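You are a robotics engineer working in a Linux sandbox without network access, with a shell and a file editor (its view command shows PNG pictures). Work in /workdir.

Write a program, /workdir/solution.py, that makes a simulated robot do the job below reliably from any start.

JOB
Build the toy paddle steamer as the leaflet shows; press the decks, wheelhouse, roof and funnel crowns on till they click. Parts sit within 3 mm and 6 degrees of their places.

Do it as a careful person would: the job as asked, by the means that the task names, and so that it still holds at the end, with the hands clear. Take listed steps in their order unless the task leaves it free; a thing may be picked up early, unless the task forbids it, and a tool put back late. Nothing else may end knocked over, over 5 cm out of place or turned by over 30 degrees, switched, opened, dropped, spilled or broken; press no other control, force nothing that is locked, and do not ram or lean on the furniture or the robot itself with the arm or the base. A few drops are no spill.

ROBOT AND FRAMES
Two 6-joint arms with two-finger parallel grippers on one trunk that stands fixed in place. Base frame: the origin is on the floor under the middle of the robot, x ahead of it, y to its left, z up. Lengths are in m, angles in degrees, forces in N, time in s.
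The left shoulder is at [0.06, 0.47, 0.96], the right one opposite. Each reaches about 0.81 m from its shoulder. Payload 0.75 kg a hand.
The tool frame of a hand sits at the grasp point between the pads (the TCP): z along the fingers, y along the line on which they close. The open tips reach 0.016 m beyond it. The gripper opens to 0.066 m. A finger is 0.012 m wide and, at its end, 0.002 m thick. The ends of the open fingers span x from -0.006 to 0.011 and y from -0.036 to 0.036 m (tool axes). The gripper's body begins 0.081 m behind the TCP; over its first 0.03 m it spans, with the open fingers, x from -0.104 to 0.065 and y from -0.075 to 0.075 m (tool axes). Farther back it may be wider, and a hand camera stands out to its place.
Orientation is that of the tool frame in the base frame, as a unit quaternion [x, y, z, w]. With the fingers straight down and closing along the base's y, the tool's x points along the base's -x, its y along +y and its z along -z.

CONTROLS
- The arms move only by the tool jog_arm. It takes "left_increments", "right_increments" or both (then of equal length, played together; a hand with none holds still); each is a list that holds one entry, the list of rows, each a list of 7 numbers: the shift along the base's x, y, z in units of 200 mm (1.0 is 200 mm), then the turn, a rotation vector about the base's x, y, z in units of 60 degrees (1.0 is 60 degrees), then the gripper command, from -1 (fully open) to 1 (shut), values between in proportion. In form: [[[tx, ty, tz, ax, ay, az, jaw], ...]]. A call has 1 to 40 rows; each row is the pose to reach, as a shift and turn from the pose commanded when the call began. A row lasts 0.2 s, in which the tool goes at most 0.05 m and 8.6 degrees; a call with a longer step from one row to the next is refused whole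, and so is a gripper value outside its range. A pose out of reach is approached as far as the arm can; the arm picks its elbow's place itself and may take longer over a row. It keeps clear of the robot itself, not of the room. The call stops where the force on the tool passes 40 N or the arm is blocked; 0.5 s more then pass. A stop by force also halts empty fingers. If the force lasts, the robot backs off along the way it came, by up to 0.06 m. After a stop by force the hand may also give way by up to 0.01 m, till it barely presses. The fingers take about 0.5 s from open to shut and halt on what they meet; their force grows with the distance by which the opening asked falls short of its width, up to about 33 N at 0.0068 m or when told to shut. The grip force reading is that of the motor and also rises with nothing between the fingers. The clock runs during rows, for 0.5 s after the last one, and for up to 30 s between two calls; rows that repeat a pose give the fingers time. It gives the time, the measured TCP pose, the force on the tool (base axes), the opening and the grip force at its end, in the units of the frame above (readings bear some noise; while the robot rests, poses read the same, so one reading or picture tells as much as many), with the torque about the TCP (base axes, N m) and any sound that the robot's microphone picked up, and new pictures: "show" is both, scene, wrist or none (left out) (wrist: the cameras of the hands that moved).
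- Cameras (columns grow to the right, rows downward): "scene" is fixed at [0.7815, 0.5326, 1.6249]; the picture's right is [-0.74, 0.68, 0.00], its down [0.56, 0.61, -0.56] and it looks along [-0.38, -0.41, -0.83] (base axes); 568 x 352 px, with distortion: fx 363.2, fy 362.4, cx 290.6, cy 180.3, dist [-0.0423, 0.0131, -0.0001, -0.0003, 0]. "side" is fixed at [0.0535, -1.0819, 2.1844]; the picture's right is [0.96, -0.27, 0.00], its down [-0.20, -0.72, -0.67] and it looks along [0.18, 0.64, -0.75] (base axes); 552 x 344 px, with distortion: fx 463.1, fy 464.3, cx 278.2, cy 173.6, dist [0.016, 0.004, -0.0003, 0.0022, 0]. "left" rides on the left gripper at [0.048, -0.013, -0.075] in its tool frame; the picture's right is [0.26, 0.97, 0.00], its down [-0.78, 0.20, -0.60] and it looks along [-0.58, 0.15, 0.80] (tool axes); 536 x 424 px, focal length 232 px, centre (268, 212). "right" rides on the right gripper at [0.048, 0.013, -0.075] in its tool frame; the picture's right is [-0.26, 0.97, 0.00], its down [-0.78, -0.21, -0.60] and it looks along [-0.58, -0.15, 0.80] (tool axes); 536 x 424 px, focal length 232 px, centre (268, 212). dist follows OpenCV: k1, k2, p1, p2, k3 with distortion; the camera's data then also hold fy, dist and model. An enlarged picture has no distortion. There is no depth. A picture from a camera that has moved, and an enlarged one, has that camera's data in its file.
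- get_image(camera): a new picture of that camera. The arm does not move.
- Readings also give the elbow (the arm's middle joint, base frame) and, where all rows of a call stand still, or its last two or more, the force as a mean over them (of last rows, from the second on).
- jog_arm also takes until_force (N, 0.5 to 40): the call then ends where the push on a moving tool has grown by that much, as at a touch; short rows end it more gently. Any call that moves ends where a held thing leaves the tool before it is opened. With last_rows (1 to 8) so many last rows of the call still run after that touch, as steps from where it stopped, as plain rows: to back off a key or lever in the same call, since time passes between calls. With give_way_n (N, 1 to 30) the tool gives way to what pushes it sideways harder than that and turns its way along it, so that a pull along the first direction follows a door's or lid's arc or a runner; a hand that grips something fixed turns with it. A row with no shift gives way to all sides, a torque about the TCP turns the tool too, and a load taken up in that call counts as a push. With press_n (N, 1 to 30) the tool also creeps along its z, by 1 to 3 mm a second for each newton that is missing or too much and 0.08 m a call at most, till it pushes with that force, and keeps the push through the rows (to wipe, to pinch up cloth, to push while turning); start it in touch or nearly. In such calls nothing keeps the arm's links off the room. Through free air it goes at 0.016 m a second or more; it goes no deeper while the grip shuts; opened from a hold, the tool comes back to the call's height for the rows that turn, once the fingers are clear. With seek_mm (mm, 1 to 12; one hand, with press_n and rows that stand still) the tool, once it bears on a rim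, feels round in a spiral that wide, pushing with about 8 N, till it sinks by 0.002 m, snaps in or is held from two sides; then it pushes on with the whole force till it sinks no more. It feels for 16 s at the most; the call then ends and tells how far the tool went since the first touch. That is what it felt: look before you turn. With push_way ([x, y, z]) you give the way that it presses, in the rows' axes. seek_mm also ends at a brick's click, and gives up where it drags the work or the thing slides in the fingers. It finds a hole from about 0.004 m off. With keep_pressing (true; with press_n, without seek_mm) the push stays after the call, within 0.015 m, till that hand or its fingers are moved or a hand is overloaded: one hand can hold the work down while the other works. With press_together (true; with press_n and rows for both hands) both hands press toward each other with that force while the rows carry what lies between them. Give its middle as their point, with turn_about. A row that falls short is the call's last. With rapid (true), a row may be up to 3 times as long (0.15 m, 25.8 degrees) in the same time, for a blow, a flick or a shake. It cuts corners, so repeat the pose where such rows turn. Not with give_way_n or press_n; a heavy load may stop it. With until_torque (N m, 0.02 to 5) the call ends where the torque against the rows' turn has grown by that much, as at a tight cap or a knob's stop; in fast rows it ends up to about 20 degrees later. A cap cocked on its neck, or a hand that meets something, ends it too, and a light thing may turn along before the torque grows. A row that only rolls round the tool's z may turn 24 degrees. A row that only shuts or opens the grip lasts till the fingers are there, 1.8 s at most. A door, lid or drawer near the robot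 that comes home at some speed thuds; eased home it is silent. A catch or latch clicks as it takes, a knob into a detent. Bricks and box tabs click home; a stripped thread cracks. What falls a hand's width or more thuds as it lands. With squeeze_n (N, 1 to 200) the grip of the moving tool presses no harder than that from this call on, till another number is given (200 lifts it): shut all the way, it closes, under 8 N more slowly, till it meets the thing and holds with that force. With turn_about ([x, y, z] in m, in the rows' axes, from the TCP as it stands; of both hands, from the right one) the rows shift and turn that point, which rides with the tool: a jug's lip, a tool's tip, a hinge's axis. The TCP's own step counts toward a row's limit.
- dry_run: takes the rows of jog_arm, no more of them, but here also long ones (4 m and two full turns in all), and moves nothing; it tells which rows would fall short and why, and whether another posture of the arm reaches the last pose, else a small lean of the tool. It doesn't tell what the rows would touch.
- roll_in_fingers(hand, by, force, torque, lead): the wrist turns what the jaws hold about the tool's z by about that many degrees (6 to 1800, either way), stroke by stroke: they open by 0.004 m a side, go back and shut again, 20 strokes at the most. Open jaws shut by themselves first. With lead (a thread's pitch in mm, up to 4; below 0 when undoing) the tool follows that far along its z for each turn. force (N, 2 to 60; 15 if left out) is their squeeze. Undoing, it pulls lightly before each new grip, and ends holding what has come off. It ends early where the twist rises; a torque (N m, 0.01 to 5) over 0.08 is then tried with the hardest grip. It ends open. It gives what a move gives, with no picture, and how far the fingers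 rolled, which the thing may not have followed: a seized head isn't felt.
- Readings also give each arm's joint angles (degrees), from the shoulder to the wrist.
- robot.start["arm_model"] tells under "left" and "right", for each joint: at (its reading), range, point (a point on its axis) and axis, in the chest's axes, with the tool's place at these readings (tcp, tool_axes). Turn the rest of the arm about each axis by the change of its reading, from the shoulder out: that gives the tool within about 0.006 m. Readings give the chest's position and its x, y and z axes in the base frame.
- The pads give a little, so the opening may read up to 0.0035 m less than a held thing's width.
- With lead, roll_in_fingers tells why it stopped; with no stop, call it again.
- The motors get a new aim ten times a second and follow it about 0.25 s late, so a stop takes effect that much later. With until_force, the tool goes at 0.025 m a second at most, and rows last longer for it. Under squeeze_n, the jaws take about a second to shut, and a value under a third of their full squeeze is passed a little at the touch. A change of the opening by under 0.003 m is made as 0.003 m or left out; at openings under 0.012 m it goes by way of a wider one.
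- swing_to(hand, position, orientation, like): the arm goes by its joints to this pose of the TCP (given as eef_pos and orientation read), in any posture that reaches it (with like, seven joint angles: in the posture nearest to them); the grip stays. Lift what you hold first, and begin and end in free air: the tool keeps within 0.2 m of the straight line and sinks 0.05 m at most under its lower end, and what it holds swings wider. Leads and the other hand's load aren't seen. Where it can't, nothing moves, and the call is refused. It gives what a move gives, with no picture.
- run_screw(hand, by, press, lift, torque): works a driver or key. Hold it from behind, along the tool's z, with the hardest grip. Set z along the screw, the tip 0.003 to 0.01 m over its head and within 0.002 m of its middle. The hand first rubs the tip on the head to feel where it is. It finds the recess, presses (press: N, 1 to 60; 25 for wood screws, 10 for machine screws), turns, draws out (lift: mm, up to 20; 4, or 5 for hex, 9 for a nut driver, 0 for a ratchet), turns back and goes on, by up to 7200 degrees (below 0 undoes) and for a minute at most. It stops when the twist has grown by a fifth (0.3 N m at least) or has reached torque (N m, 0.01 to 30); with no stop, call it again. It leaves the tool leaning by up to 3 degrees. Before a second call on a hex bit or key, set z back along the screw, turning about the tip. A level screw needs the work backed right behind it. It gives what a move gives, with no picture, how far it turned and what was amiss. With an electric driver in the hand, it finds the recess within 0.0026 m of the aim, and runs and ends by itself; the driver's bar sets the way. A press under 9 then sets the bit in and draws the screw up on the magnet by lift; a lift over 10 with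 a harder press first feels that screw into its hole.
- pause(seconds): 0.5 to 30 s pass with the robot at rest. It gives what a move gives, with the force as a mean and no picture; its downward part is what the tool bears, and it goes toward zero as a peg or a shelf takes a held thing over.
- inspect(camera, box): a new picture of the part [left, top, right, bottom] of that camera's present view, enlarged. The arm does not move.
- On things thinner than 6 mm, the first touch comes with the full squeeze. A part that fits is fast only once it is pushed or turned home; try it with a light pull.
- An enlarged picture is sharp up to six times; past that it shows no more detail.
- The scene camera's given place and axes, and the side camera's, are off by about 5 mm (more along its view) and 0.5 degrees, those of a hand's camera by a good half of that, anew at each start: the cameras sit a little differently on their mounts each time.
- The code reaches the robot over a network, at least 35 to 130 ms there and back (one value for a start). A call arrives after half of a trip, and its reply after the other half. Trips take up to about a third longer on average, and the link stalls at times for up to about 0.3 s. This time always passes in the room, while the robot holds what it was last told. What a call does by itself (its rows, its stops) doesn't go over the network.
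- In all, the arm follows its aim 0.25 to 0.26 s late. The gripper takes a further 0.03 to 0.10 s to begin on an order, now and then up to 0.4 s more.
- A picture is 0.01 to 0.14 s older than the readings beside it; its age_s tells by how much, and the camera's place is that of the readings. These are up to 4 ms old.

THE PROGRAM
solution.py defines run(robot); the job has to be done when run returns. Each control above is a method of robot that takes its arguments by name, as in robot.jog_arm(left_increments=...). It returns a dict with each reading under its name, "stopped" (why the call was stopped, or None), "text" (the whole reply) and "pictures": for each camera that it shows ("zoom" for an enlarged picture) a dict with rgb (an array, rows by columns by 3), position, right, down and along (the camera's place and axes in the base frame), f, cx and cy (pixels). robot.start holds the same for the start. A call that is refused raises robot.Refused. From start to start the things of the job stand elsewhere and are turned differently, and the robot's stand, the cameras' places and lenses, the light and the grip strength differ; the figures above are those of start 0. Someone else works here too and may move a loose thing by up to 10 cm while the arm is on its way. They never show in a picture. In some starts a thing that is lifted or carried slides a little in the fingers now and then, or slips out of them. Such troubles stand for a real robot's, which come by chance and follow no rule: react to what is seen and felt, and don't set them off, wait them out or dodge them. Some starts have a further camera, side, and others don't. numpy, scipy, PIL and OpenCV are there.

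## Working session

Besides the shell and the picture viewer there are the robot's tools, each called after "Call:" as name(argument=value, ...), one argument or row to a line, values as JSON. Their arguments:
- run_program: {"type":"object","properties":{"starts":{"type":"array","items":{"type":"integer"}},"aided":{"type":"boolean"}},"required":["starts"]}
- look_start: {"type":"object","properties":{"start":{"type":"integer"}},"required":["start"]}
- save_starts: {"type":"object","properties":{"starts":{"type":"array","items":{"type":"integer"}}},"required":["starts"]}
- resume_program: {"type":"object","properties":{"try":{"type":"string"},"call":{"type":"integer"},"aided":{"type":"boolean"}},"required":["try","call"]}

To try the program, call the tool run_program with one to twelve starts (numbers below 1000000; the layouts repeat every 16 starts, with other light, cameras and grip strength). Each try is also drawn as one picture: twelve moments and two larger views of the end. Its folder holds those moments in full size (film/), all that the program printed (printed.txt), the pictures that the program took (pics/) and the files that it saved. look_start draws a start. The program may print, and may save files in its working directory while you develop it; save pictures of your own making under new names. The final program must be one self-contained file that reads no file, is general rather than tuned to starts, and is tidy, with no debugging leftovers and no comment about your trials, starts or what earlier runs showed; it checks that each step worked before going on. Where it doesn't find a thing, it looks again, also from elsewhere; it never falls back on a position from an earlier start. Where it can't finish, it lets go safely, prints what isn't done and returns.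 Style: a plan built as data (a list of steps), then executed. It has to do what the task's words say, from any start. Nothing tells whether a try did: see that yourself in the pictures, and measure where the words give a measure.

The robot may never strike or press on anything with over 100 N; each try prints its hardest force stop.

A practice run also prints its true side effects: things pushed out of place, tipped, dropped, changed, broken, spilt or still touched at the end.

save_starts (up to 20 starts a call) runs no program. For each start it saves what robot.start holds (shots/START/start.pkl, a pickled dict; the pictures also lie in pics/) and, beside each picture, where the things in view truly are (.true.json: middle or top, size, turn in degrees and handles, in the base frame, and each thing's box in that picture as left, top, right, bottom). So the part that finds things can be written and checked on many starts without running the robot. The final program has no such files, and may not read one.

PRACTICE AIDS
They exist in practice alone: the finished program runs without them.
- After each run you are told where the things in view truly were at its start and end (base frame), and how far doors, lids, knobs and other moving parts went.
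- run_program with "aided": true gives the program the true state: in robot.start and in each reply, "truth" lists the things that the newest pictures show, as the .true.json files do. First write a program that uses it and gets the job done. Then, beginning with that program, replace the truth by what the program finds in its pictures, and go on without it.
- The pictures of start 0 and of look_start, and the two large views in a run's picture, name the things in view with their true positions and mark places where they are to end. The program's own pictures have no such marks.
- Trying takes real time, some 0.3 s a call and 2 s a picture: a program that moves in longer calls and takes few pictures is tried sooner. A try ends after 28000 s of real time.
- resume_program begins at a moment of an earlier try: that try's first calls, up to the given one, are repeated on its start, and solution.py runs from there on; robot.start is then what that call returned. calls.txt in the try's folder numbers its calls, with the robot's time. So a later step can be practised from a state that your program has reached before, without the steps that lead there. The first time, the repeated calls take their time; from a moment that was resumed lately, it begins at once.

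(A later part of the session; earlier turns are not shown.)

```bash
cd /workdir && ls -la . src runs v | head -150
```

```text
.:
total 1688
drwxr-xr-x 10 agent agent   4096 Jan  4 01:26 .
drwxr-xr-x 22 root  root    4096 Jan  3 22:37 ..
drwxr-xr-x  2 agent agent   4096 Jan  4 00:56 __pycache__
-rw-r--r--  1 agent agent   4896 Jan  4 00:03 ba.py
-rw-r--r--  1 agent agent  15575 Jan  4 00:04 ba7.pkl
-rw-r--r--  1 agent agent   2830 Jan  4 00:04 cal.py
-rw-r--r--  1 agent agent  31699 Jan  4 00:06 cal0.pkl
-rw-r--r--  1 agent agent  31863 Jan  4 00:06 cal1.pkl
-rw-r--r--  1 agent agent  28314 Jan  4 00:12 cal2.pkl
-rw-r--r--  1 agent agent  56821 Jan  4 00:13 cal3.pkl
-rw-r--r--  1 agent agent   2012 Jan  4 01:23 col.py
-rw-r--r--  1 agent agent   2575 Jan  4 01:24 det.py
-rw-r--r--  1 agent agent   4593 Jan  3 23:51 dev.py
-rw-r--r--  1 agent agent   1095 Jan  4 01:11 diag.py
-rw-r--r--  1 agent agent    731 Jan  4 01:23 diag2.py
-rw-r--r--  1 agent agent   3451 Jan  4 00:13 dims.json
-rw-r--r--  1 agent agent    235 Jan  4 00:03 fixed.json
-rw-r--r--  1 agent agent    984 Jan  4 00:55 lab.py
-rw-r--r--  1 agent agent   1399 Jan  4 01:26 lay.py
-rw-r--r--  1 agent agent  36150 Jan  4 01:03 layouts.pkl
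-rw-r--r--  1 agent agent    602 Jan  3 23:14 lst.py
-rw-r--r--  1 agent agent 620768 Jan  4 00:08 m0.pkl
-rw-r--r--  1 agent agent 671306 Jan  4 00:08 m1.pkl
-rw-r--r--  1 agent agent    631 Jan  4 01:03 mklay.py
-rw-r--r--  1 agent agent    847 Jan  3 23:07 mont.py
-rw-r--r--  1 agent agent   2458 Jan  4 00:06 o0
-rw-r--r--  1 agent agent   2467 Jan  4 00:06 o1
drwxr-xr-x  4 agent agent   4096 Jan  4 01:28 old
-rw-r--r--  1 agent agent   1181 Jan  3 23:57 ortho.py
-rw-r--r--  1 agent agent    751 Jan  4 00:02 ov.py
-rw-r--r--  1 agent agent   3702 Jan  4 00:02 parts7.pkl
drwxr-xr-x  2 agent agent   4096 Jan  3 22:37 pics
-rw-r--r--  1 agent agent    558 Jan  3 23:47 pl.py
-rw-r--r--  1 agent agent    930 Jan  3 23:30 plot.py
-rw-r--r--  1 agent agent   7621 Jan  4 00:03 pshapes.py
-rw-r--r--  1 agent agent    681 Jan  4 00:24 rec.py
drwxr-xr-x 23 agent agent   4096 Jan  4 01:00 runs
-rw-r--r--  1 agent agent   4618 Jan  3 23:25 sfm.py
drwxr-xr-x 26 agent agent   4096 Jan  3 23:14 shots
-rw-r--r--  1 agent agent    340 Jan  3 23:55 show.py
-rw-r--r--  1 agent agent   1195 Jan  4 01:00 solution.py
drwxr-xr-x  3 agent agent   4096 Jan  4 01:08 src
drwxr-xr-x  3 agent agent   4096 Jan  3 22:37 start0
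-rw-r--r--  1 agent agent    457 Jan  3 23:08 stitch.py
-rw-r--r--  1 agent agent   1292 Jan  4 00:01 t1.py
-rw-r--r--  1 agent agent   1429 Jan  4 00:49 t10.py
-rw-r--r--  1 agent agent   2560 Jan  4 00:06 t2.py
-rw-r--r--  1 agent agent    962 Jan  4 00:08 t3.py
-rw-r--r--  1 agent agent   1980 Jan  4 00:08 t4.py
-rw-r--r--  1 agent agent    706 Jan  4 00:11 t5.py
-rw-r--r--  1 agent agent   3041 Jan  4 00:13 t6.py
-rw-r--r--  1 agent agent   1326 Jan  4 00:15 t7.py
-rw-r--r--  1 agent agent   1161 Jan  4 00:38 t8.py
-rw-r--r--  1 agent agent   1146 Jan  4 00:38 t9.py
-rw-r--r--  1 agent agent    412 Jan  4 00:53 txt.py
drwxr-xr-x  2 agent agent   4096 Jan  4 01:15 v
-rw-r--r--  1 agent agent    934 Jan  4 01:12 wm.py
-rw-r--r--  1 agent agent   8010 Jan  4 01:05 x1.py

runs:
total 92
drwxr-xr-x 23 agent agent 4096 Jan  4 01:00 .
drwxr-xr-x 10 agent agent 4096 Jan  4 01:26 ..
drwxr-xr-x  4 agent agent 4096 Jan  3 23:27 008_start7
drwxr-xr-x  4 agent agent 4096 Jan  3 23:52 016_start0
drwxr-xr-x  4 agent agent 4096 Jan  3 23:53 016_start1
drwxr-xr-x  4 agent agent 4096 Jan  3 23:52 016_start2
drwxr-xr-x  4 agent agent 4096 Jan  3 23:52 016_start3
drwxr-xr-x  4 agent agent 4096 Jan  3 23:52 016_start4
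drwxr-xr-x  4 agent agent 4096 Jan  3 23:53 016_start5
drwxr-xr-x  4 agent agent 4096 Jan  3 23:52 016_start6
drwxr-xr-x  4 agent agent 4096 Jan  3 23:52 016_start7
drwxr-xr-x  4 agent agent 4096 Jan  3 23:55 017_start10
drwxr-xr-x  4 agent agent 4096 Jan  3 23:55 017_start11
drwxr-xr-x  4 agent agent 4096 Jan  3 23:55 017_start12
drwxr-xr-x  4 agent agent 4096 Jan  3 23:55 017_start13
drwxr-xr-x  4 agent agent 4096 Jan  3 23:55 017_start14
drwxr-xr-x  4 agent agent 4096 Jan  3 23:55 017_start15
drwxr-xr-x  4 agent agent 4096 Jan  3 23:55 017_start8
drwxr-xr-x  4 agent agent 4096 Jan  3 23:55 017_start9
drwxr-xr-x  5 agent agent 4096 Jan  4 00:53 024_start7
drwxr-xr-x  5 agent agent 4096 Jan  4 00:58 025_start7
drwxr-xr-x  5 agent agent 4096 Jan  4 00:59 026_start7
drwxr-xr-x  5 agent agent 4096 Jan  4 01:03 027_start7

src:
total 92
drwxr-xr-x  3 agent agent  4096 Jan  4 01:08 .
drwxr-xr-x 10 agent agent  4096 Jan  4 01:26 ..
drwxr-xr-x  2 agent agent  4096 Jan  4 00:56 __pycache__
-rw-r--r--  1 agent agent  2506 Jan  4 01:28 a_geom.py
-rw-r--r--  1 agent agent  7702 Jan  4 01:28 b_solids.py
-rw-r--r--  1 agent agent  8022 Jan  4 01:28 c_parts.py
-rw-r--r--  1 agent agent 12273 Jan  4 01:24 d_sight.py
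-rw-r--r--  1 agent agent  6683 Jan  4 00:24 e_belief.py
-rw-r--r--  1 agent agent  7613 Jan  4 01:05 f_arm.py
-rw-r--r--  1 agent agent 11552 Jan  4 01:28 g2_search.py
-rw-r--r--  1 agent agent  4259 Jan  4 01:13 g_bench.py
-rw-r--r--  1 agent agent 11485 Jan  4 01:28 h_plan.py

v:
total 23992
drwxr-xr-x  2 agent agent    4096 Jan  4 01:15 .
drwxr-xr-x 10 agent agent    4096 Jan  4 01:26 ..
-rw-r--r--  1 agent agent  119490 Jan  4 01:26 a.png
-rw-r--r--  1 agent agent 3863420 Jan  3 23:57 b.png
-rw-r--r--  1 agent agent 2892512 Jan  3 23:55 c.png
-rw-r--r--  1 agent agent 1567073 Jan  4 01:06 col0.pkl
-rw-r--r--  1 agent agent 1609519 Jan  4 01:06 col1.pkl
-rw-r--r--  1 agent agent     194 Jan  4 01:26 d0.txt
-rw-r--r--  1 agent agent     219 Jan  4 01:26 d1.txt
-rw-r--r--  1 agent agent  903696 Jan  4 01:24 lay0.pkl
-rw-r--r--  1 agent agent  903860 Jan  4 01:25 lay1.pkl
-rw-r--r--  1 agent agent  903860 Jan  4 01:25 lay10.pkl
-rw-r--r--  1 agent agent  903860 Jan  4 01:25 lay11.pkl
-rw-r--r--  1 agent agent  903860 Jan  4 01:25 lay12.pkl
-rw-r--r--  1 agent agent  903860 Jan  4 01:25 lay13.pkl
-rw-r--r--  1 agent agent  903689 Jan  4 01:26 lay14.pkl
-rw-r--r--  1 agent agent  903860 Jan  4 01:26 lay15.pkl
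-rw-r--r--  1 agent agent  903860 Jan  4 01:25 lay2.pkl
-rw-r--r--  1 agent agent  903860 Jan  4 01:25 lay3.pkl
-rw-r--r--  1 agent agent  903860 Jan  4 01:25 lay4.pkl
-rw-r--r--  1 agent agent  903860 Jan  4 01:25 lay5.pkl
-rw-r--r--  1 agent agent  903860 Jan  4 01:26 lay6.pkl
-rw-r--r--  1 agent agent  903860 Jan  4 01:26 lay7.pkl
-rw-r--r--  1 agent agent  903860 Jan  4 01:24 lay8.pkl
-rw-r--r--  1 agent agent  903691 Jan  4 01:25 lay9.pkl
-rw-r--r--  1 agent agent    1489 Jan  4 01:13 st.py
```

```bash
cd /workdir && wc -l src/*.py && cat src/a_geom.py src/b_solids.py
```

```text
   92 src/a_geom.py
  174 src/b_solids.py
  132 src/c_parts.py
  243 src/d_sight.py
  158 src/e_belief.py
  145 src/f_arm.py
  201 src/g2_search.py
   97 src/g_bench.py
  228 src/h_plan.py
 1470 total
import functools
import itertools
import math
from dataclasses import dataclass, field

import cv2
import numpy as np
from scipy import ndimage
from scipy.sparse import csgraph
from scipy.spatial import ConvexHull
from scipy.spatial.transform import Rotation

MM = 0.001
DEG = math.pi / 180
X, Y, Z = np.eye(3)


# ---------------------------------------------------------------- rigid motions

def turn(vector):
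    """The rotation matrix of a rotation vector (radians)."""
    return cv2.Rodrigues(np.asarray(vector, float))[0]


def turn_vector(rotation):
    return cv2.Rodrigues(np.ascontiguousarray(rotation))[0].ravel()


def frame(position=(0, 0, 0), rotation=np.eye(3)):
    """One pose or a stack of them."""
    pose = np.zeros(max(np.shape(position)[:-1], rotation.shape[:-2], key=len) + (4, 4))
    pose[..., :3, :3], pose[..., :3, 3], pose[..., 3, 3] = rotation, position, 1
    return pose


def at(x=0, y=0, z=0, yaw=0):
    """A level pose, given in millimetres and degrees."""
    return frame(np.array([x, y, z]) * MM, turn(Z * yaw * DEG))


def inverse(pose):
    return frame(-pose[:3, 3] @ pose[:3, :3], pose[:3, :3].T)


def carry(pose, points):
    return points @ pose[:3, :3].T + pose[:3, 3]


def carry_all(poses, points):
    return points @ poses[..., :3, :3].swapaxes(-1, -2) + poses[..., None, :3, 3]


def shifted(pose, shift):
    return frame(pose[..., :3, 3] + shift, pose[..., :3, :3])


def nudged(pose, twist):
    """The pose shifted by twist[:3] and turned about its own origin by twist[3:]."""
    return frame(pose[:3, 3] + twist[:3], turn(twist[3:]) @ pose[:3, :3])


def twist_between(start, end):
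    return np.r_[end[:3, 3] - start[:3, 3], turn_vector(end[:3, :3] @ start[:3, :3].T)]


def lever(offset):
    """The matrix that restates a twist at a point lying `offset` away."""
    matrix = np.eye(6)
    matrix[:3, 3:] = np.cross(offset, np.eye(3))
    return matrix


def in_axes(rotation):
    """The matrix that rotates both halves of a twist."""
    return np.kron(np.eye(2), rotation)


def spread(x, y, z, roll, pitch, yaw):
    """The covariance of a twist with these deviations (millimetres and degrees)."""
    return np.diag((np.array([x, y, z, roll, pitch, yaw]) * np.repeat([MM, DEG], 3)) ** 2)


def length(vectors):
    return np.sqrt(np.sum(np.square(vectors), axis=-1))


def unit(vectors):
    return vectors / np.maximum(length(vectors), 1e-12)[..., None]


def angle_between(a, b):
    return math.acos(np.clip(unit(a) @ unit(b), -1, 1))
from a_geom import *


# ---------------------------------------------------------------- solids

class Loft:
    """A convex body through a stack of outlines with equally many corners (mm)."""

    def __init__(self, outlines):
        self.outlines = np.array(outlines, float) * MM
        self.corners = self.outlines.reshape(-1, 3)
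        planes = ConvexHull(self.corners).equations
        planes = planes[np.unique(planes.round(4), axis=0, return_index=True)[1]]
        self.normals, self.offsets = planes[:, :3], planes[:, 3]
        self.middle = (self.corners.min(0) + self.corners.max(0)) / 2
        self.radius = length(self.corners - self.middle).max()

    def segments(self, eye):
        """The lines that can show as edges from `eye`, as pairs of end points."""
        rims = np.stack([self.outlines, np.roll(self.outlines, -1, 1)], 2)
        return np.concatenate([rims.reshape(-1, 2, 3), self.uprights(eye).reshape(-1, 2, 3)])

    def uprights(self, eye):
        return np.stack([self.outlines[:-1], self.outlines[1:]], 2)

    def encloses(self, points):
        return (points @ self.normals.T + self.offsets < 0).all(1)

    def cross(self, eye, rays):
        """Where the rays enter and leave the body, and through which faces."""
        slope = rays @ self.normals.T + 1e-12
        reach = -(self.normals @ eye + self.offsets) / slope
        entries = np.where(slope < 0, reach, -np.inf)
        exits = np.where(slope > 0, reach, np.inf)
        face_in, face_out, rows = entries.argmax(1), exits.argmin(1), np.arange(len(rays))
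        return entries[rows, face_in], exits[rows, face_out], face_in, face_out


class Lathe(Loft):
    """A convex body turned about an upright axis, from a profile of (radius, height)."""

    def __init__(self, profile, x=0, y=0):
        angles = np.arange(24) * math.tau / 24
        circle = np.stack([np.cos(angles), np.sin(angles), 0 * angles], 1) * 1.007
        super().__init__([circle * r + (x, y, z) for r, z in profile])
        self.profile = np.array(profile, float) * MM
        self.axis = np.array([x, y]) * MM

    def uprights(self, eye):
        pairs = np.stack([self.profile[:-1], self.profile[1:]], 1)
        r, z = pairs[..., 0], pairs[..., 1]
        away = eye[:2] - self.axis
        at_eye = r[:, 0] + (r[:, 1] - r[:, 0]) * (eye[2] - z[:, 0]) / (z[:, 1] - z[:, 0])
        half = np.arccos(np.clip(at_eye / (length(away) + 1e-9), -1, 1))
        angle = (math.atan2(away[1], away[0]) + np.stack([half, -half]))[..., None]
        return np.stack([self.axis[0] + r * np.cos(angle), self.axis[1] + r * np.sin(angle),
                         z + 0 * angle], -1)


def prism(polygon, bottom, top):
    return Loft([[(x, y, z) for x, y in polygon] for z in (bottom, top)])


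def block(size_x, size_y, bottom, top, x=0, y=0, bevel=0):
    """A box about (x, y) whose top edges may be bevelled."""
    levels = [(0, bottom), (0, top - bevel), (bevel, top)] if bevel else [(0, bottom), (0, top)]
    return Loft([[(x + i * (size_x / 2 - cut), y + j * (size_y / 2 - cut), z)
                  for i, j in ((1, 1), (-1, 1), (-1, -1), (1, -1))] for cut, z in levels])


def peg(radius, bottom, top, x=0, y=0, bevel=0):
    """A cylinder about (x, y) whose top edge may be bevelled."""
    tip = [(radius, top - bevel), (radius - bevel, top)] if bevel else [(radius, top)]
    return Lathe([(radius, bottom)] + tip, x, y)


def bore(radius, bottom, top, x=0, y=0, sink=1):
    """The two bodies that make up a hole with a countersunk mouth."""
    return [peg(radius, bottom - 0.01, top - sink + 0.01, x, y),
            Lathe([(radius, top - sink), (radius + sink, top + 0.01)], x, y)]


def plate(polygon, near, far):
    """A polygon in (x, z), drawn out along y."""
    return Loft([[(x, y, z) for x, z in polygon] for y in (near, far)])


def mirrored(half):
    """The polygon that has this half and its mirror image about the x axis."""
    return list(half) + [(x, -y) for x, y in reversed(half)]


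@dataclass
class Solid:
    colour: str
    body: Loft
    holes: list = field(default_factory=list)
    exact: bool = True      # whether its edges are known well enough to measure by

    def hit(self, eye, rays):
        """How far along each ray the solid is met (inf if not), and its normal there."""
        depth, end, face, _ = self.body.cross(eye, rays)
        normal = self.body.normals[face]
        voids = []
        for hole in self.holes:
            near = np.flatnonzero(passing(eye, rays, hole.middle, hole.radius) & (depth < end))
            if len(near):
                voids.append((hole, near, *hole.cross(eye, rays[near])))
        for hole, near, start, stop, _, face in voids + voids[-2::-1]:
            inside = (start <= depth[near]) & (depth[near] < stop)
            depth[near[inside]] = stop[inside]
            normal[near[inside]] = -hole.normals[face[inside]]
        return np.where((depth < end) & (depth > 0), depth, np.inf), normal


def passing(eye, rays, middle, radius):
    """Which unit rays from `eye` pass through a ball."""
    offset = middle - eye
    return offset @ offset - np.maximum(rays @ offset, 0) ** 2 < radius ** 2


def dotted(segments, spacing):
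    """Points spread along segments: the segment of each, and how far along it lies."""
    counts = np.ceil(length(segments[:, 1] - segments[:, 0]) / spacing - 0.05).astype(int)
    which = np.repeat(np.arange(len(segments)), counts)
    return which, (np.arange(len(which)) - (np.cumsum(counts) - counts)[which] + 0.5) / counts[which]


class Shape:
    """A rigid thing made of solids."""

    def __init__(self, *solids):
        self.solids = solids
        corners = np.concatenate([solid.body.corners for solid in solids])
        self.corners = corners[ConvexHull(corners).vertices]
        self.middle = (corners.min(0) + corners.max(0)) / 2
        self.radius = length(corners - self.middle).max()
        self.girth = np.median(np.ptp(corners, axis=0))

    def segments(self, eye):
        return np.concatenate([loft.segments(eye) for solid in self.solids if solid.exact
                               for loft in [solid.body] + solid.holes])

    def contains(self, points):
        """Whether any of the points lies within the shape."""
        for solid in self.solids:
            inside = points[length(points - solid.body.middle) < solid.body.radius]
            inside = inside[solid.body.encloses(inside)]
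            for hole in solid.holes if len(inside) else ():
                inside = inside[~hole.encloses(inside)]
            if len(inside):
                return True
        return False


def cast(placed, rays):
    """Trace unit rays from the origin to (shape, pose) pairs.

    Gives each ray's depth, the index of the pair met (or -1), its colour and its normal.
    """
    depth, owner = np.full(len(rays), np.inf), np.full(len(rays), -1)
    colour, normal = np.full(len(rays), 'table', 'U8'), np.zeros_like(rays)
    for index, (shape, pose) in enumerate(placed):
        near = np.flatnonzero(passing(np.zeros(3), rays, carry(pose, shape.middle), shape.radius))
        eye, local = -pose[:3, 3] @ pose[:3, :3], rays[near] @ pose[:3, :3]
        for solid in shape.solids if len(near) else ():
            some = np.flatnonzero(passing(eye, local, solid.body.middle, solid.body.radius))
            if len(some):
                reach, facing = solid.hit(eye, local[some])
                first = reach < depth[near[some]]
                rows = near[some[first]]
                depth[rows], owner[rows], colour[rows] = reach[first], index, solid.colour
                normal[rows] = facing[first] @ pose[:3, :3].T
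    return depth, owner, colour, normal
```

```bash
cd /workdir && cat src/c_parts.py src/d_sight.py
```

```text
from b_solids import *


# ---------------------------------------------------------------- the kit (millimetres)

def pocket(size_x, size_y, x):
    mouth = Loft([[(x + i * (size_x / 2 + cut), j * (size_y / 2 + cut), z)
                   for i, j in ((1, 1), (-1, 1), (-1, -1), (1, -1))] for cut, z in ((0, 10.5), (1.5, 12.01))])
    return Solid('red', block(size_x + 6, size_y + 6, 4, 12, x), [block(size_x, size_y, 4, 10.51, x), mouth])


def outrigger(near, far):
    cuts = ([(-127.5, 33), (-120.5, 33), (-117.5, 36.01), (-130.5, 36.01)],
            [(-127.5, 24.5), (-120.5, 24.5), (-120.5, 33.01), (-127.5, 33.01)])
    return Solid('red', block(46, far - near, 16, 36, -117, (near + far) / 2),
                 [plate(cut, near - 0.01, far + 0.01) for cut in cuts])


def hull_shape():
    rim = np.array(mirrored([(-94, 34.6), (-92.8, 35.8), (70, 35.9), (78, 35.1), (88, 32.5), (98, 29.7),
                             (108, 26), (116, 21.3), (124, 15), (135, 5.4), (137, 1.6)]))
    inward = unit(np.roll(rim, -1, 0) - rim)[:, ::-1] * (1, -1)
    before = np.roll(inward, 1, 0)
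    inward = (inward + before) / (1 + np.sum(inward * before, 1))[:, None]
    body = Loft([[(x, y, z) for x, y in rim + cut * inward] for cut, z in ((1, 0), (0, 1), (0, 35.15), (0.85, 36))])
    recess = prism(mirrored([(-89.1, 29.4), (68.3, 29.4), (80.7, 17.2)]), 28, 36.01)
    return Shape(Solid('red', body, [recess, block(154.8, 52, 4, 28.01, -8.3), peg(4.6, 22, 36.01, 94)]),
                 Solid('red', peg(4.5, 36, 48, 120, bevel=1)), pocket(44.8, 22.8, -56), pocket(56.8, 18.8, 32),
                 outrigger(26.6, 34.6), outrigger(-34.6, -26.6))


def pillar_holes(x, top):
    return [body for i in (-59, 59) for y in (-19, 19) for body in
            bore(3.7, 1, top, x + i, y, 1.2) + [Lathe([(4.9, -0.01), (3.7, 1)], x + i, y)]]


def ring_shape():
    around = np.radians([-90, -50, -15, 15, 50, 90])
    return Shape(Solid('striped', Lathe(list(zip(9.3 + 3.8 * np.cos(around), 4 + 4 * np.sin(around)))),
                       [Lathe([(9.3, -0.01), (6.3, 1.3)]), peg(5.5, 1.29, 6.71), Lathe([(6.3, 6.7), (9.3, 8.01)])]))


def wheel_shape():
    blade = np.array(mirrored([(25, 1.3), (-25, 1.3)]))
    return Shape(Solid('steel', peg(2.9, -35, 35)),
                 Solid('orange', peg(18.7, -24.7, -21.6)), Solid('orange', peg(18.7, 21.6, 24.7)),
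                 *[Solid('orange', prism(blade @ turn(Z * k * 45 * DEG)[:2, :2], -24, 24)) for k in range(4)])


def rack_shape():
    holes = [peg(4.4, 10, 18.01, 45 * k, -44.2) for k in range(4)] + [peg(4.7, 4, 18.01)]
    return Shape(Solid('beech', block(184, 84, 0, 18, 68, -22), holes),
                 Solid('beech', peg(2.5, 18, 31.6, 75)), Solid('beech', peg(3, 18, 29.6, 130)))


SHAPES = dict(
    hull=hull_shape(), rack=rack_shape(), ring=ring_shape(), wheel=wheel_shape(),
    motor=Shape(Solid('grey', block(44, 22, 19.9, 20)), Solid('dusk', block(44, 22, 0, 19.9)),
                *[Solid('cream', peg(r, 20, 20.5, x), exact=False) for x, r in ((0, 9), (12.7, 4), (-12.7, 4))]),
    ballast=Shape(Solid('steel', block(56, 18, 13.9, 14)), Solid('dusk', block(56, 18, 0, 13.9))),
    main=Shape(Solid('cream', prism(mirrored([(-84, 29), (72, 29), (84, 17)]), 0, 8), pillar_holes(-5, 8)),
               Solid('white', block(69.4, 33.4, 8, 17.4, -5, bevel=1.5))),
    saloon=Shape(Solid('blue', block(76, 40, 0, 26), [block(70, 34, -0.01, 26.01)])),
    pillar=Shape(Solid('pale', peg(6.1, 7.3, 32.7)), Solid('pale', peg(3.5, 32.7, 40, bevel=1.1)),
                 Solid('pale', Lathe([(2.4, 0), (3.5, 1.1), (3.5, 7.3)]))),
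    upper=Shape(Solid('white', block(138, 56, 0, 7, bevel=0.7), pillar_holes(0, 7)),
                Solid('white', block(21.4, 31.4, 7, 13, 35, bevel=1.5)),
                Solid('white', peg(5, 7, 20, -37, bevel=1)), Solid('white', peg(5, 7, 20, -3, bevel=1))),
    funnel=Shape(Solid('yellow', peg(9.45, 0, 26.5), [peg(5.15, -0.01, 26.51)]),
                 Solid('red', peg(9.65, 26.5, 32), [peg(9.45, 26.49, 32.01)]),
                 Solid('yellow', peg(9.45, 26.5, 44), bore(5.15, 26.5, 44, sink=0.9))),
    house=Shape(Solid('teal', block(28, 38, 0, 24), [block(22, 32, -0.01, 24.01)])),
    crown=Shape(Solid('black', peg(13, 0, 12.7), bore(5.4, 7, 12.7, sink=2.4) + [peg(9.8, -0.01, 7)])),
    roof=Shape(Solid('red', block(34, 44, 6.1, 9.7, bevel=0.5)), Solid('red', block(21.4, 31.4, 0, 6.1)),
               Solid('yellow', peg(6.1, 9.7, 20, bevel=2))),
    mast=Shape(Solid('brown', peg(5.8, 14, 76)), Solid('brown', peg(2.95, 76, 94, bevel=0.9)),
               Solid('brown', peg(4.2, 0, 14))),
    flag=Shape(Solid('green', peg(6.4, 0, 18), bore(3.2, 0, 18)),
               Solid('green', plate([(-5.9, 1.3), (-31.8, 9), (-5.9, 16.7)], -1.2, 1.2))),
)


def pinches(width, heading, heights, places=((0, 0, 0),), cost=0):
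    """Ways to pinch a part at these heights, the best first, and at these (x, y, cost).

    The heading is that of the closing line: None for any, 'up' for along the part's upright.
    """
    return [((x, y, z), heading, width, cost + extra + 0.6 * rank)
            for rank, z in enumerate(heights) for x, y, extra in places]


class Kind:
    """A sort of part.

    `symmetry` turns about its upright look alike, and so does a `reversible` one upside down.
    It rests with its direction `up` upward, at first `lifts` above the table.
    """

    def __init__(self, name, shape, colour, pinches=(), symmetry=1, reversible=False, up=(0, 0, 1), lifts=(0,)):
        self.name, self.shape, self.colour = name, SHAPES[shape], colour
        self.pinches, self.symmetry, self.up, self.lifts = pinches, symmetry, up, lifts
        self.palette = list(dict.fromkeys(['table', colour] + [solid.colour for solid in self.shape.solids]))
        overs = [at(), frame(2 * Z * self.shape.middle[2], turn(X * math.pi))][:1 + reversible]
        self.turns = np.array([over @ at(yaw=360 * k / symmetry) for over in overs for k in range(symmetry)])


ROUND = 24
HULL = Kind('hull', 'hull', 'red',
            pinches(10, 90, [19], [(x, y, abs(x - 10) / 40) for x in (-25, 10, 45) for y in (31, -31)]))
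RACK = Kind('rack', 'rack', 'beech')
MOTOR = Kind('motor', 'motor', 'grey', pinches(22, 90, [10, 12.5, 15]) + pinches(44, 0, [10], cost=3), 2)
BALLAST = Kind('ballast', 'ballast', 'steel', pinches(18, 90, [7, 9, 11]) + pinches(56, 0, [7], cost=4), 2, True)
MAIN_DECK = Kind('main deck', 'main', 'cream',
                 pinches(33.4, 90, [11, 12.3, 13.6], [(-3, 0, 0), (-27, 0, 1), (17, 0, 1)]))
WHEEL = Kind('paddle wheel', 'wheel', 'orange', pinches(49.4, 'up', [0], [(9.2, 3.8, 0), (12, 5, 0.7)]), 8, True,
             up=(0.924, 0.383, 0))
SALOON = Kind('saloon', 'saloon', 'blue', pinches(40, 90, [13, 17], [(0, 0, 0), (20, 0, 1), (-20, 0, 1)])
              + pinches(3, 0, [17], [(36.5, 0, 5), (-36.5, 0, 5)]), 2, True)
PILLAR = Kind('pillar', 'pillar', 'pale', pinches(12.2, 90, [23, 27, 19]), ROUND, True)
UPPER_DECK = Kind('upper deck', 'upper', 'white',
                  pinches(10, None, [11, 13], [(-3, 0, 0), (-37, 0, 3)]) + pinches(31.4, 90, [10.5], [(35, 0, 3)]))
FUNNEL = Kind('funnel', 'funnel', 'yellow', pinches(19, 90, [30, 22, 36]), ROUND)
WHEELHOUSE = Kind('wheelhouse', 'house', 'teal', pinches(38, 90, [12, 17]) + pinches(28, 0, [12, 17]), 2, True)
CROWN = Kind('crown', 'crown', 'black', pinches(26, 90, [5.5, 7.5]), ROUND)
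ROOF = Kind('roof', 'roof', 'red', pinches(12.2, None, [13, 15]) + pinches(44, 90, [6.5], cost=1), 2)
MAST = Kind('mast', 'mast', 'brown', pinches(11.6, 90, [58, 45]), ROUND, lifts=(4,))
RING = Kind('life ring', 'ring', 'striped', pinches(26, 90, [2.5, 4, 5]), ROUND, True, lifts=(25,))
FLAG = Kind('flag', 'flag', 'green', pinches(12.8, None, [8, 11]), 1, True, lifts=(0, 8, 17.5))

# What lies on the table, in the order in which it is easiest to find.
KIT = [HULL, MAIN_DECK, WHEEL, UPPER_DECK, ROOF, FUNNEL, FUNNEL, MAST, RING, RACK, SALOON, WHEELHOUSE,
       BALLAST, MOTOR, PILLAR, PILLAR, PILLAR, PILLAR, CROWN, CROWN, FLAG]
from c_parts import *


# ---------------------------------------------------------------- pictures

WOOD = np.array([0.80, 0.69, 0.53], np.float32)     # the table's colour once balanced

# Ranges of hue (degrees), saturation and value in a balanced picture.
COLOURS = {
    'table': ((27, 38), (0.26, 0.56), (0.25, 1.20)),
    'beech': ((26, 38), (0.36, 0.72), (0.25, 1.20)),
    'red': ((-15, 10), (0.40, 1.00), (0.14, 1.30)),
    'orange': ((13, 27), (0.68, 1.00), (0.22, 1.30)),
    'yellow': ((35, 58), (0.64, 1.00), (0.25, 1.40)),
    'cream': ((42, 58), (0.41, 0.85), (0.40, 1.40)),
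    'green': ((85, 142), (0.33, 1.00), (0.12, 1.20)),
    'teal': ((152, 198), (0.30, 1.00), (0.12, 1.20)),
    'blue': ((208, 242), (0.35, 1.00), (0.14, 1.30)),
    'brown': ((16, 27), (0.60, 0.95), (0.18, 0.68)),
    'white': ((-180, 180), (0.00, 0.21), (0.50, 2.00)),
    'pale': ((-180, 180), (0.00, 0.28), (0.45, 2.00)),
    'steel': ((-180, 180), (0.00, 0.17), (0.45, 2.00)),
    'grey': ((-180, 180), (0.00, 0.22), (0.18, 0.62)),
    'dusk': ((-180, 180), (0.00, 1.00), (0.00, 0.50)),
    'black': ((-180, 180), (0.00, 1.00), (0.00, 0.28)),
}


def likeness(colour, hsv):
    """How well (0 to 1) each of these pixels passes for a colour."""
    if colour == 'striped':
        return np.maximum(likeness('orange', hsv), likeness('white', hsv))
    (h0, h1), (s0, s1), (v0, v1) = COLOURS[colour]
    hue = 180 - abs(180 - abs(hsv[..., 0] - (h0 + h1) / 2)) - (h1 - h0) / 2
    saturation = np.maximum(s0 - hsv[..., 1], hsv[..., 1] - s1)
    value = np.maximum(v0 - hsv[..., 2], hsv[..., 2] - v1)
    return np.clip(1 - np.maximum(hue / 4, np.maximum(saturation, value) / 0.08), 0, 1)


def camera_pose(picture):
    axes = np.array([picture['right'], picture['down'], picture['along']], float).T
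    return frame(picture['position'], turn(turn_vector(axes)))


def wood_colour(picture):
    """The colour that the table has in a picture which shows much of it."""
    pixels = picture['rgb'][::4, ::4].astype(np.float32) / 255
    hue, saturation, value = cv2.split(cv2.cvtColor(pixels, cv2.COLOR_RGB2HSV))
    wooden = (abs(hue - 39) < 17) & (abs(saturation - 0.33) < 0.19) & (value > 0.35)
    return np.median(pixels[wooden & (value >= np.percentile(value[wooden], 30))], axis=0)


def sharpened(whole, tiles):
    """A picture at twice its size, with (box, enlarged picture) tiles pasted in."""
    rgb = cv2.resize(whole['rgb'], None, fx=2, fy=2, interpolation=cv2.INTER_CUBIC)
    for (left, top, right, bottom), tile in tiles:
        part = rgb[2 * top:2 * bottom, 2 * left:2 * right]
        part[:] = np.minimum(cv2.resize(tile['rgb'], part.shape[1::-1]) * (part.mean() / tile['rgb'].mean()), 255)
    return dict(rgb=rgb, **{key: 2 * whole[key] for key in ('f', 'cx', 'cy')})


class Picture:
    """A hand camera's picture, colour-balanced on the table's wood."""

    def __init__(self, picture, wood):
        self.focal = picture['f']
        self.centre = np.array([picture['cx'], picture['cy']]) - 0.5
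        raw = cv2.GaussianBlur(picture['rgb'].astype(np.float32) / 255, (0, 0), 0.8)
        self.size = np.array(raw.shape[1::-1])
        self.rgb = raw * (WOOD / wood)

    def hsv(self):
        return cv2.cvtColor(self.rgb, cv2.COLOR_RGB2HSV)

    def map_of(self, colour):
        """How well each pixel passes for a colour, its surroundings considered."""
        like = likeness(colour, self.hsv)
        if colour == 'striped':
            for stripe in ('orange', 'white'):
                like *= ndimage.maximum_filter(like * likeness(stripe, self.hsv), round(self.focal / 12))
            like = ndimage.grey_closing(like, 5)
        if colour == 'pale':
            around = cv2.medianBlur((self.hsv[..., 1] * 255).astype(np.uint8), min(round(self.focal / 5) | 1, 255))
            like *= np.clip((np.minimum(around / 255, 0.4) - self.hsv[..., 1] - 0.035) / 0.05, 0, 1)
        return like

    def project(self, points):
        """The pixels of points given in the camera's frame."""
        return points[..., :2] / np.maximum(points[..., 2:], 0.005) * self.focal + self.centre

    def rays(self, pixels):
        flat = (pixels - self.centre) / self.focal
        return unit(np.concatenate([flat, np.ones_like(flat[..., :1])], -1))

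    def shows(self, pixels, border=3):
        return ((pixels >= border) & (pixels <= self.size - 1 - border)).all(-1)

    def sample(self, pixels):
        return cv2.remap(self.rgb, pixels.astype(np.float32), None, cv2.INTER_LINEAR,
                         borderMode=cv2.BORDER_REPLICATE)


# ---------------------------------------------------------------- fitting a shape to edges

class Outline:
    """Points on the edges that a shape would show; poses are in the camera's frame."""

    def __init__(self, picture, shape, pose, others):
        segments = shape.segments(-pose[:3, 3] @ pose[:3, :3])
        distance = length(carry(pose, shape.middle))
        which, along = dotted(segments, max(shape.radius / 45, 1 * MM, 3 * distance / picture.focal))
        step = segments[which, 1] - segments[which, 0]
        local = segments[which, 0] + along[:, None] * step
        points = carry(pose, local)
        placed = [(shape, pose)] + others
        rows = np.flatnonzero(picture.shows(picture.project(points)))
        step = unit(step) @ pose[:3, :3].T
        grazing = 1 / np.maximum(length(np.cross(step, unit(points))), 0.25)
        rows = rows[cast(placed, unit(points[rows]))[0] > length(points[rows]) - 1.3 * MM * grazing[rows]]
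        points, step, count = points[rows], step[rows], len(rows)
        pixels = picture.project(points)
        tangent = unit(picture.project(points + step * 0.1 * MM) - pixels)
        across = tangent[:, ::-1] * (1, -1)
        gap = np.maximum(0.4 * MM * picture.focal / points[:, 2:], 1.3)
        sides = np.concatenate([pixels - gap * across, pixels + gap * across])
        depth, owner, colour, normal = (
            values.reshape(2, count, *values.shape[1:]) for values in cast(placed, picture.rays(sides)))
        depth = np.minimum(depth, 9) - length(points)
        slack = (1.5 * MM + 4 * gap[:, 0] * points[:, 2] / picture.focal) * grazing[rows]
        rim = (colour[0] != colour[1]) | (owner[0] != owner[1])
        crease = (np.sum(normal[0] * normal[1], -1) < 0.8) | (abs(depth[0] - depth[1]) > slack)
        own = ((owner == 0) & (abs(depth) < 1.5 * slack)).any(0)
        covered = ((owner > 0) & (depth < -slack)).any(0)
        keep = (rim | crease) & own & ~covered
        self.which, self.along = which[rows][keep], along[rows][keep]
        self.local, self.pixels, self.across = local[rows][keep], pixels[keep], across[keep]
        self.colours = colour[:, keep]
        self.contrast = self.colours[0] != self.colours[1]

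    def evidence(self, picture, reach):
        """For each point, how much each offset across the edge looks like that edge.

        Gives the scores (zero but at gradient peaks) and the offsets' sub-pixel places.
        """
        steps = np.arange(-reach - 3, reach + 4)
        grid = self.pixels[:, None] + steps[:, None] * self.across[:, None]
        along = (self.across[:, ::-1] * (1, -1))[:, None]
        rgb = (picture.sample(grid - along) + picture.sample(grid + along)) / 2
        slope = length(rgb[:, 2:] - rgb[:, :-2])
        before, here, after = slope[:, 1:-3], slope[:, 2:-2], slope[:, 3:-1]
        peak = (here >= before) & (here > after)
        place = steps[3:-3] + np.where(peak, (after - before) / (4 * here - 2 * (before + after) + 1e-9), 0)
        hsv = cv2.cvtColor(rgb, cv2.COLOR_RGB2HSV)
        like = np.zeros((2,) + rgb.shape[:2])
        for colour in set(self.colours.ravel()):
            for side, chosen in enumerate(self.colours == colour):
                like[side, chosen] = likeness(colour, hsv[chosen])
        own = np.stack([like[0, :, :-6], like[1, :, 6:]])
        beyond = np.stack([like[0, :, 6:], like[1, :, :-6]])
        own = np.maximum(own, np.stack([like[0, :, 1:-5], like[1, :, 5:-1]]))
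        own = np.where((self.colours == 'table')[..., None], np.maximum(own, 0.7 * (1 - beyond[::-1])), own)
        fitting = (0.25 + 0.75 * own[0]) * (0.25 + 0.75 * own[1])
        strength = here ** 2 / (here ** 2 + 0.035 ** 2)
        return peak * strength * fitting * np.where(self.contrast, 1, 0.6)[:, None], place

    def offsets(self, picture, pose):
        """The points' offsets across their edges at this pose, and the rates by twist."""
        points = carry(pose, self.local)
        offset = np.sum((picture.project(points) - self.pixels) * self.across, 1)
        depth = points[:, 2:]
        rate = np.c_[self.across, -np.sum(self.across * points[:, :2] / depth, 1)] * picture.focal / depth
        return offset, np.c_[rate, np.cross(points - pose[:3, 3], rate)]


@dataclass
class Fit:
    pose: np.ndarray            # in the camera's frame
    information: np.ndarray     # what the edges tell about a twist of that pose
    pull: np.ndarray            # and which way they pull it
    quality: float              # the share of the outline that was found
    outline: Outline


DRAWS = np.random.default_rng(0).standard_normal((5, 400, 6))


def root(covariance):
    values, vectors = np.linalg.eigh(covariance)
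    return vectors * np.sqrt(np.maximum(values, 1e-14))


def best_draw(score, rates, start):
    """The whitened twist near `start` under which the outline meets most evidence."""
    reach = score.shape[1] // 2
    rows = np.arange(0, len(score), 1 + len(score) // 200)
    score, rates = score[rows], rates[rows]
    steps = np.arange(-reach, reach + 1)
    best, mean, scatter = start, start, np.eye(6) * 1.2
    for draws in DRAWS:
        blur = max(1.0, 0.35 * np.median(length(rates @ scatter)))
        kernel = np.exp(-0.5 * ((steps[:, None] - steps) / blur) ** 2)
        soft = np.pad((score ** 3 @ kernel ** 3) ** (1 / 3), ((0, 0), (1, 1)))
        tries = np.vstack([best, mean + draws @ scatter.T])
        columns = np.clip(np.rint((tries - start) @ rates.T).astype(int) + reach + 1, 0, 2 * reach + 2)
        merit = soft[np.arange(len(rows)), columns].mean(1) - 0.004 * np.sum(tries ** 2, 1)
        elite = tries[np.argsort(-merit)[:20]]
        best, mean = elite[0], elite[:8].mean(0)
        scatter = root((elite - mean).T @ (elite - mean) / len(elite) + 0.03 * scatter @ scatter.T)
    return best


def fit_shape(picture, shape, pose, covariance, others):
    """Fit a shape to the picture's edges, from a pose known to within `covariance`."""
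    scale = root(covariance)
    state = np.zeros(6)
    for coarse in (True, True, False):
        outline = Outline(picture, shape, nudged(pose, scale @ state), others)
        if len(outline.local) < 12:
            return None
        rates = outline.offsets(picture, nudged(pose, scale @ state))[1] @ scale
        doubt = np.percentile(length(rates), 80)
        score, place = outline.evidence(picture, int(np.clip(3 * doubt + 4, 6, 60)) if coarse else 6)
        if coarse:
            state = best_draw(score, rates, state)
        noise = np.hypot(0.35, 0.12 * MM * picture.focal / carry(pose, outline.local)[:, 2])
        rows = np.arange(len(score))
        for width in (4, 3, 2, 1.5, 1.5):
            offset, rates = outline.offsets(picture, nudged(pose, scale @ state))
            miss = place - offset[:, None]
            merit = score / (1 + (miss / (width * noise[:, None])) ** 2 / 2) ** 2
            choice = merit.argmax(1)
            miss, merit = miss[rows, choice], merit[rows, choice]
            weight = merit / noise ** 2 / (1 + merit.sum() / 30)
            information, pull = rates.T @ (rates * weight[:, None]), rates.T @ (weight * miss)
            change = np.linalg.solve(scale.T @ information @ scale + np.eye(6), scale.T @ pull - state)
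            state = state + change
        if np.percentile(abs(offset), 90) < 2.5:
            break
    outline.found, outline.merit, outline.miss = place[rows, choice], merit, miss  # DEV
    worth = np.where(outline.contrast, 1, 0.3)
    quality = np.average(np.minimum(merit / 0.35, 1), weights=worth)
    return Fit(nudged(pose, scale @ state), information, pull - information @ scale @ change, quality, outline)
```

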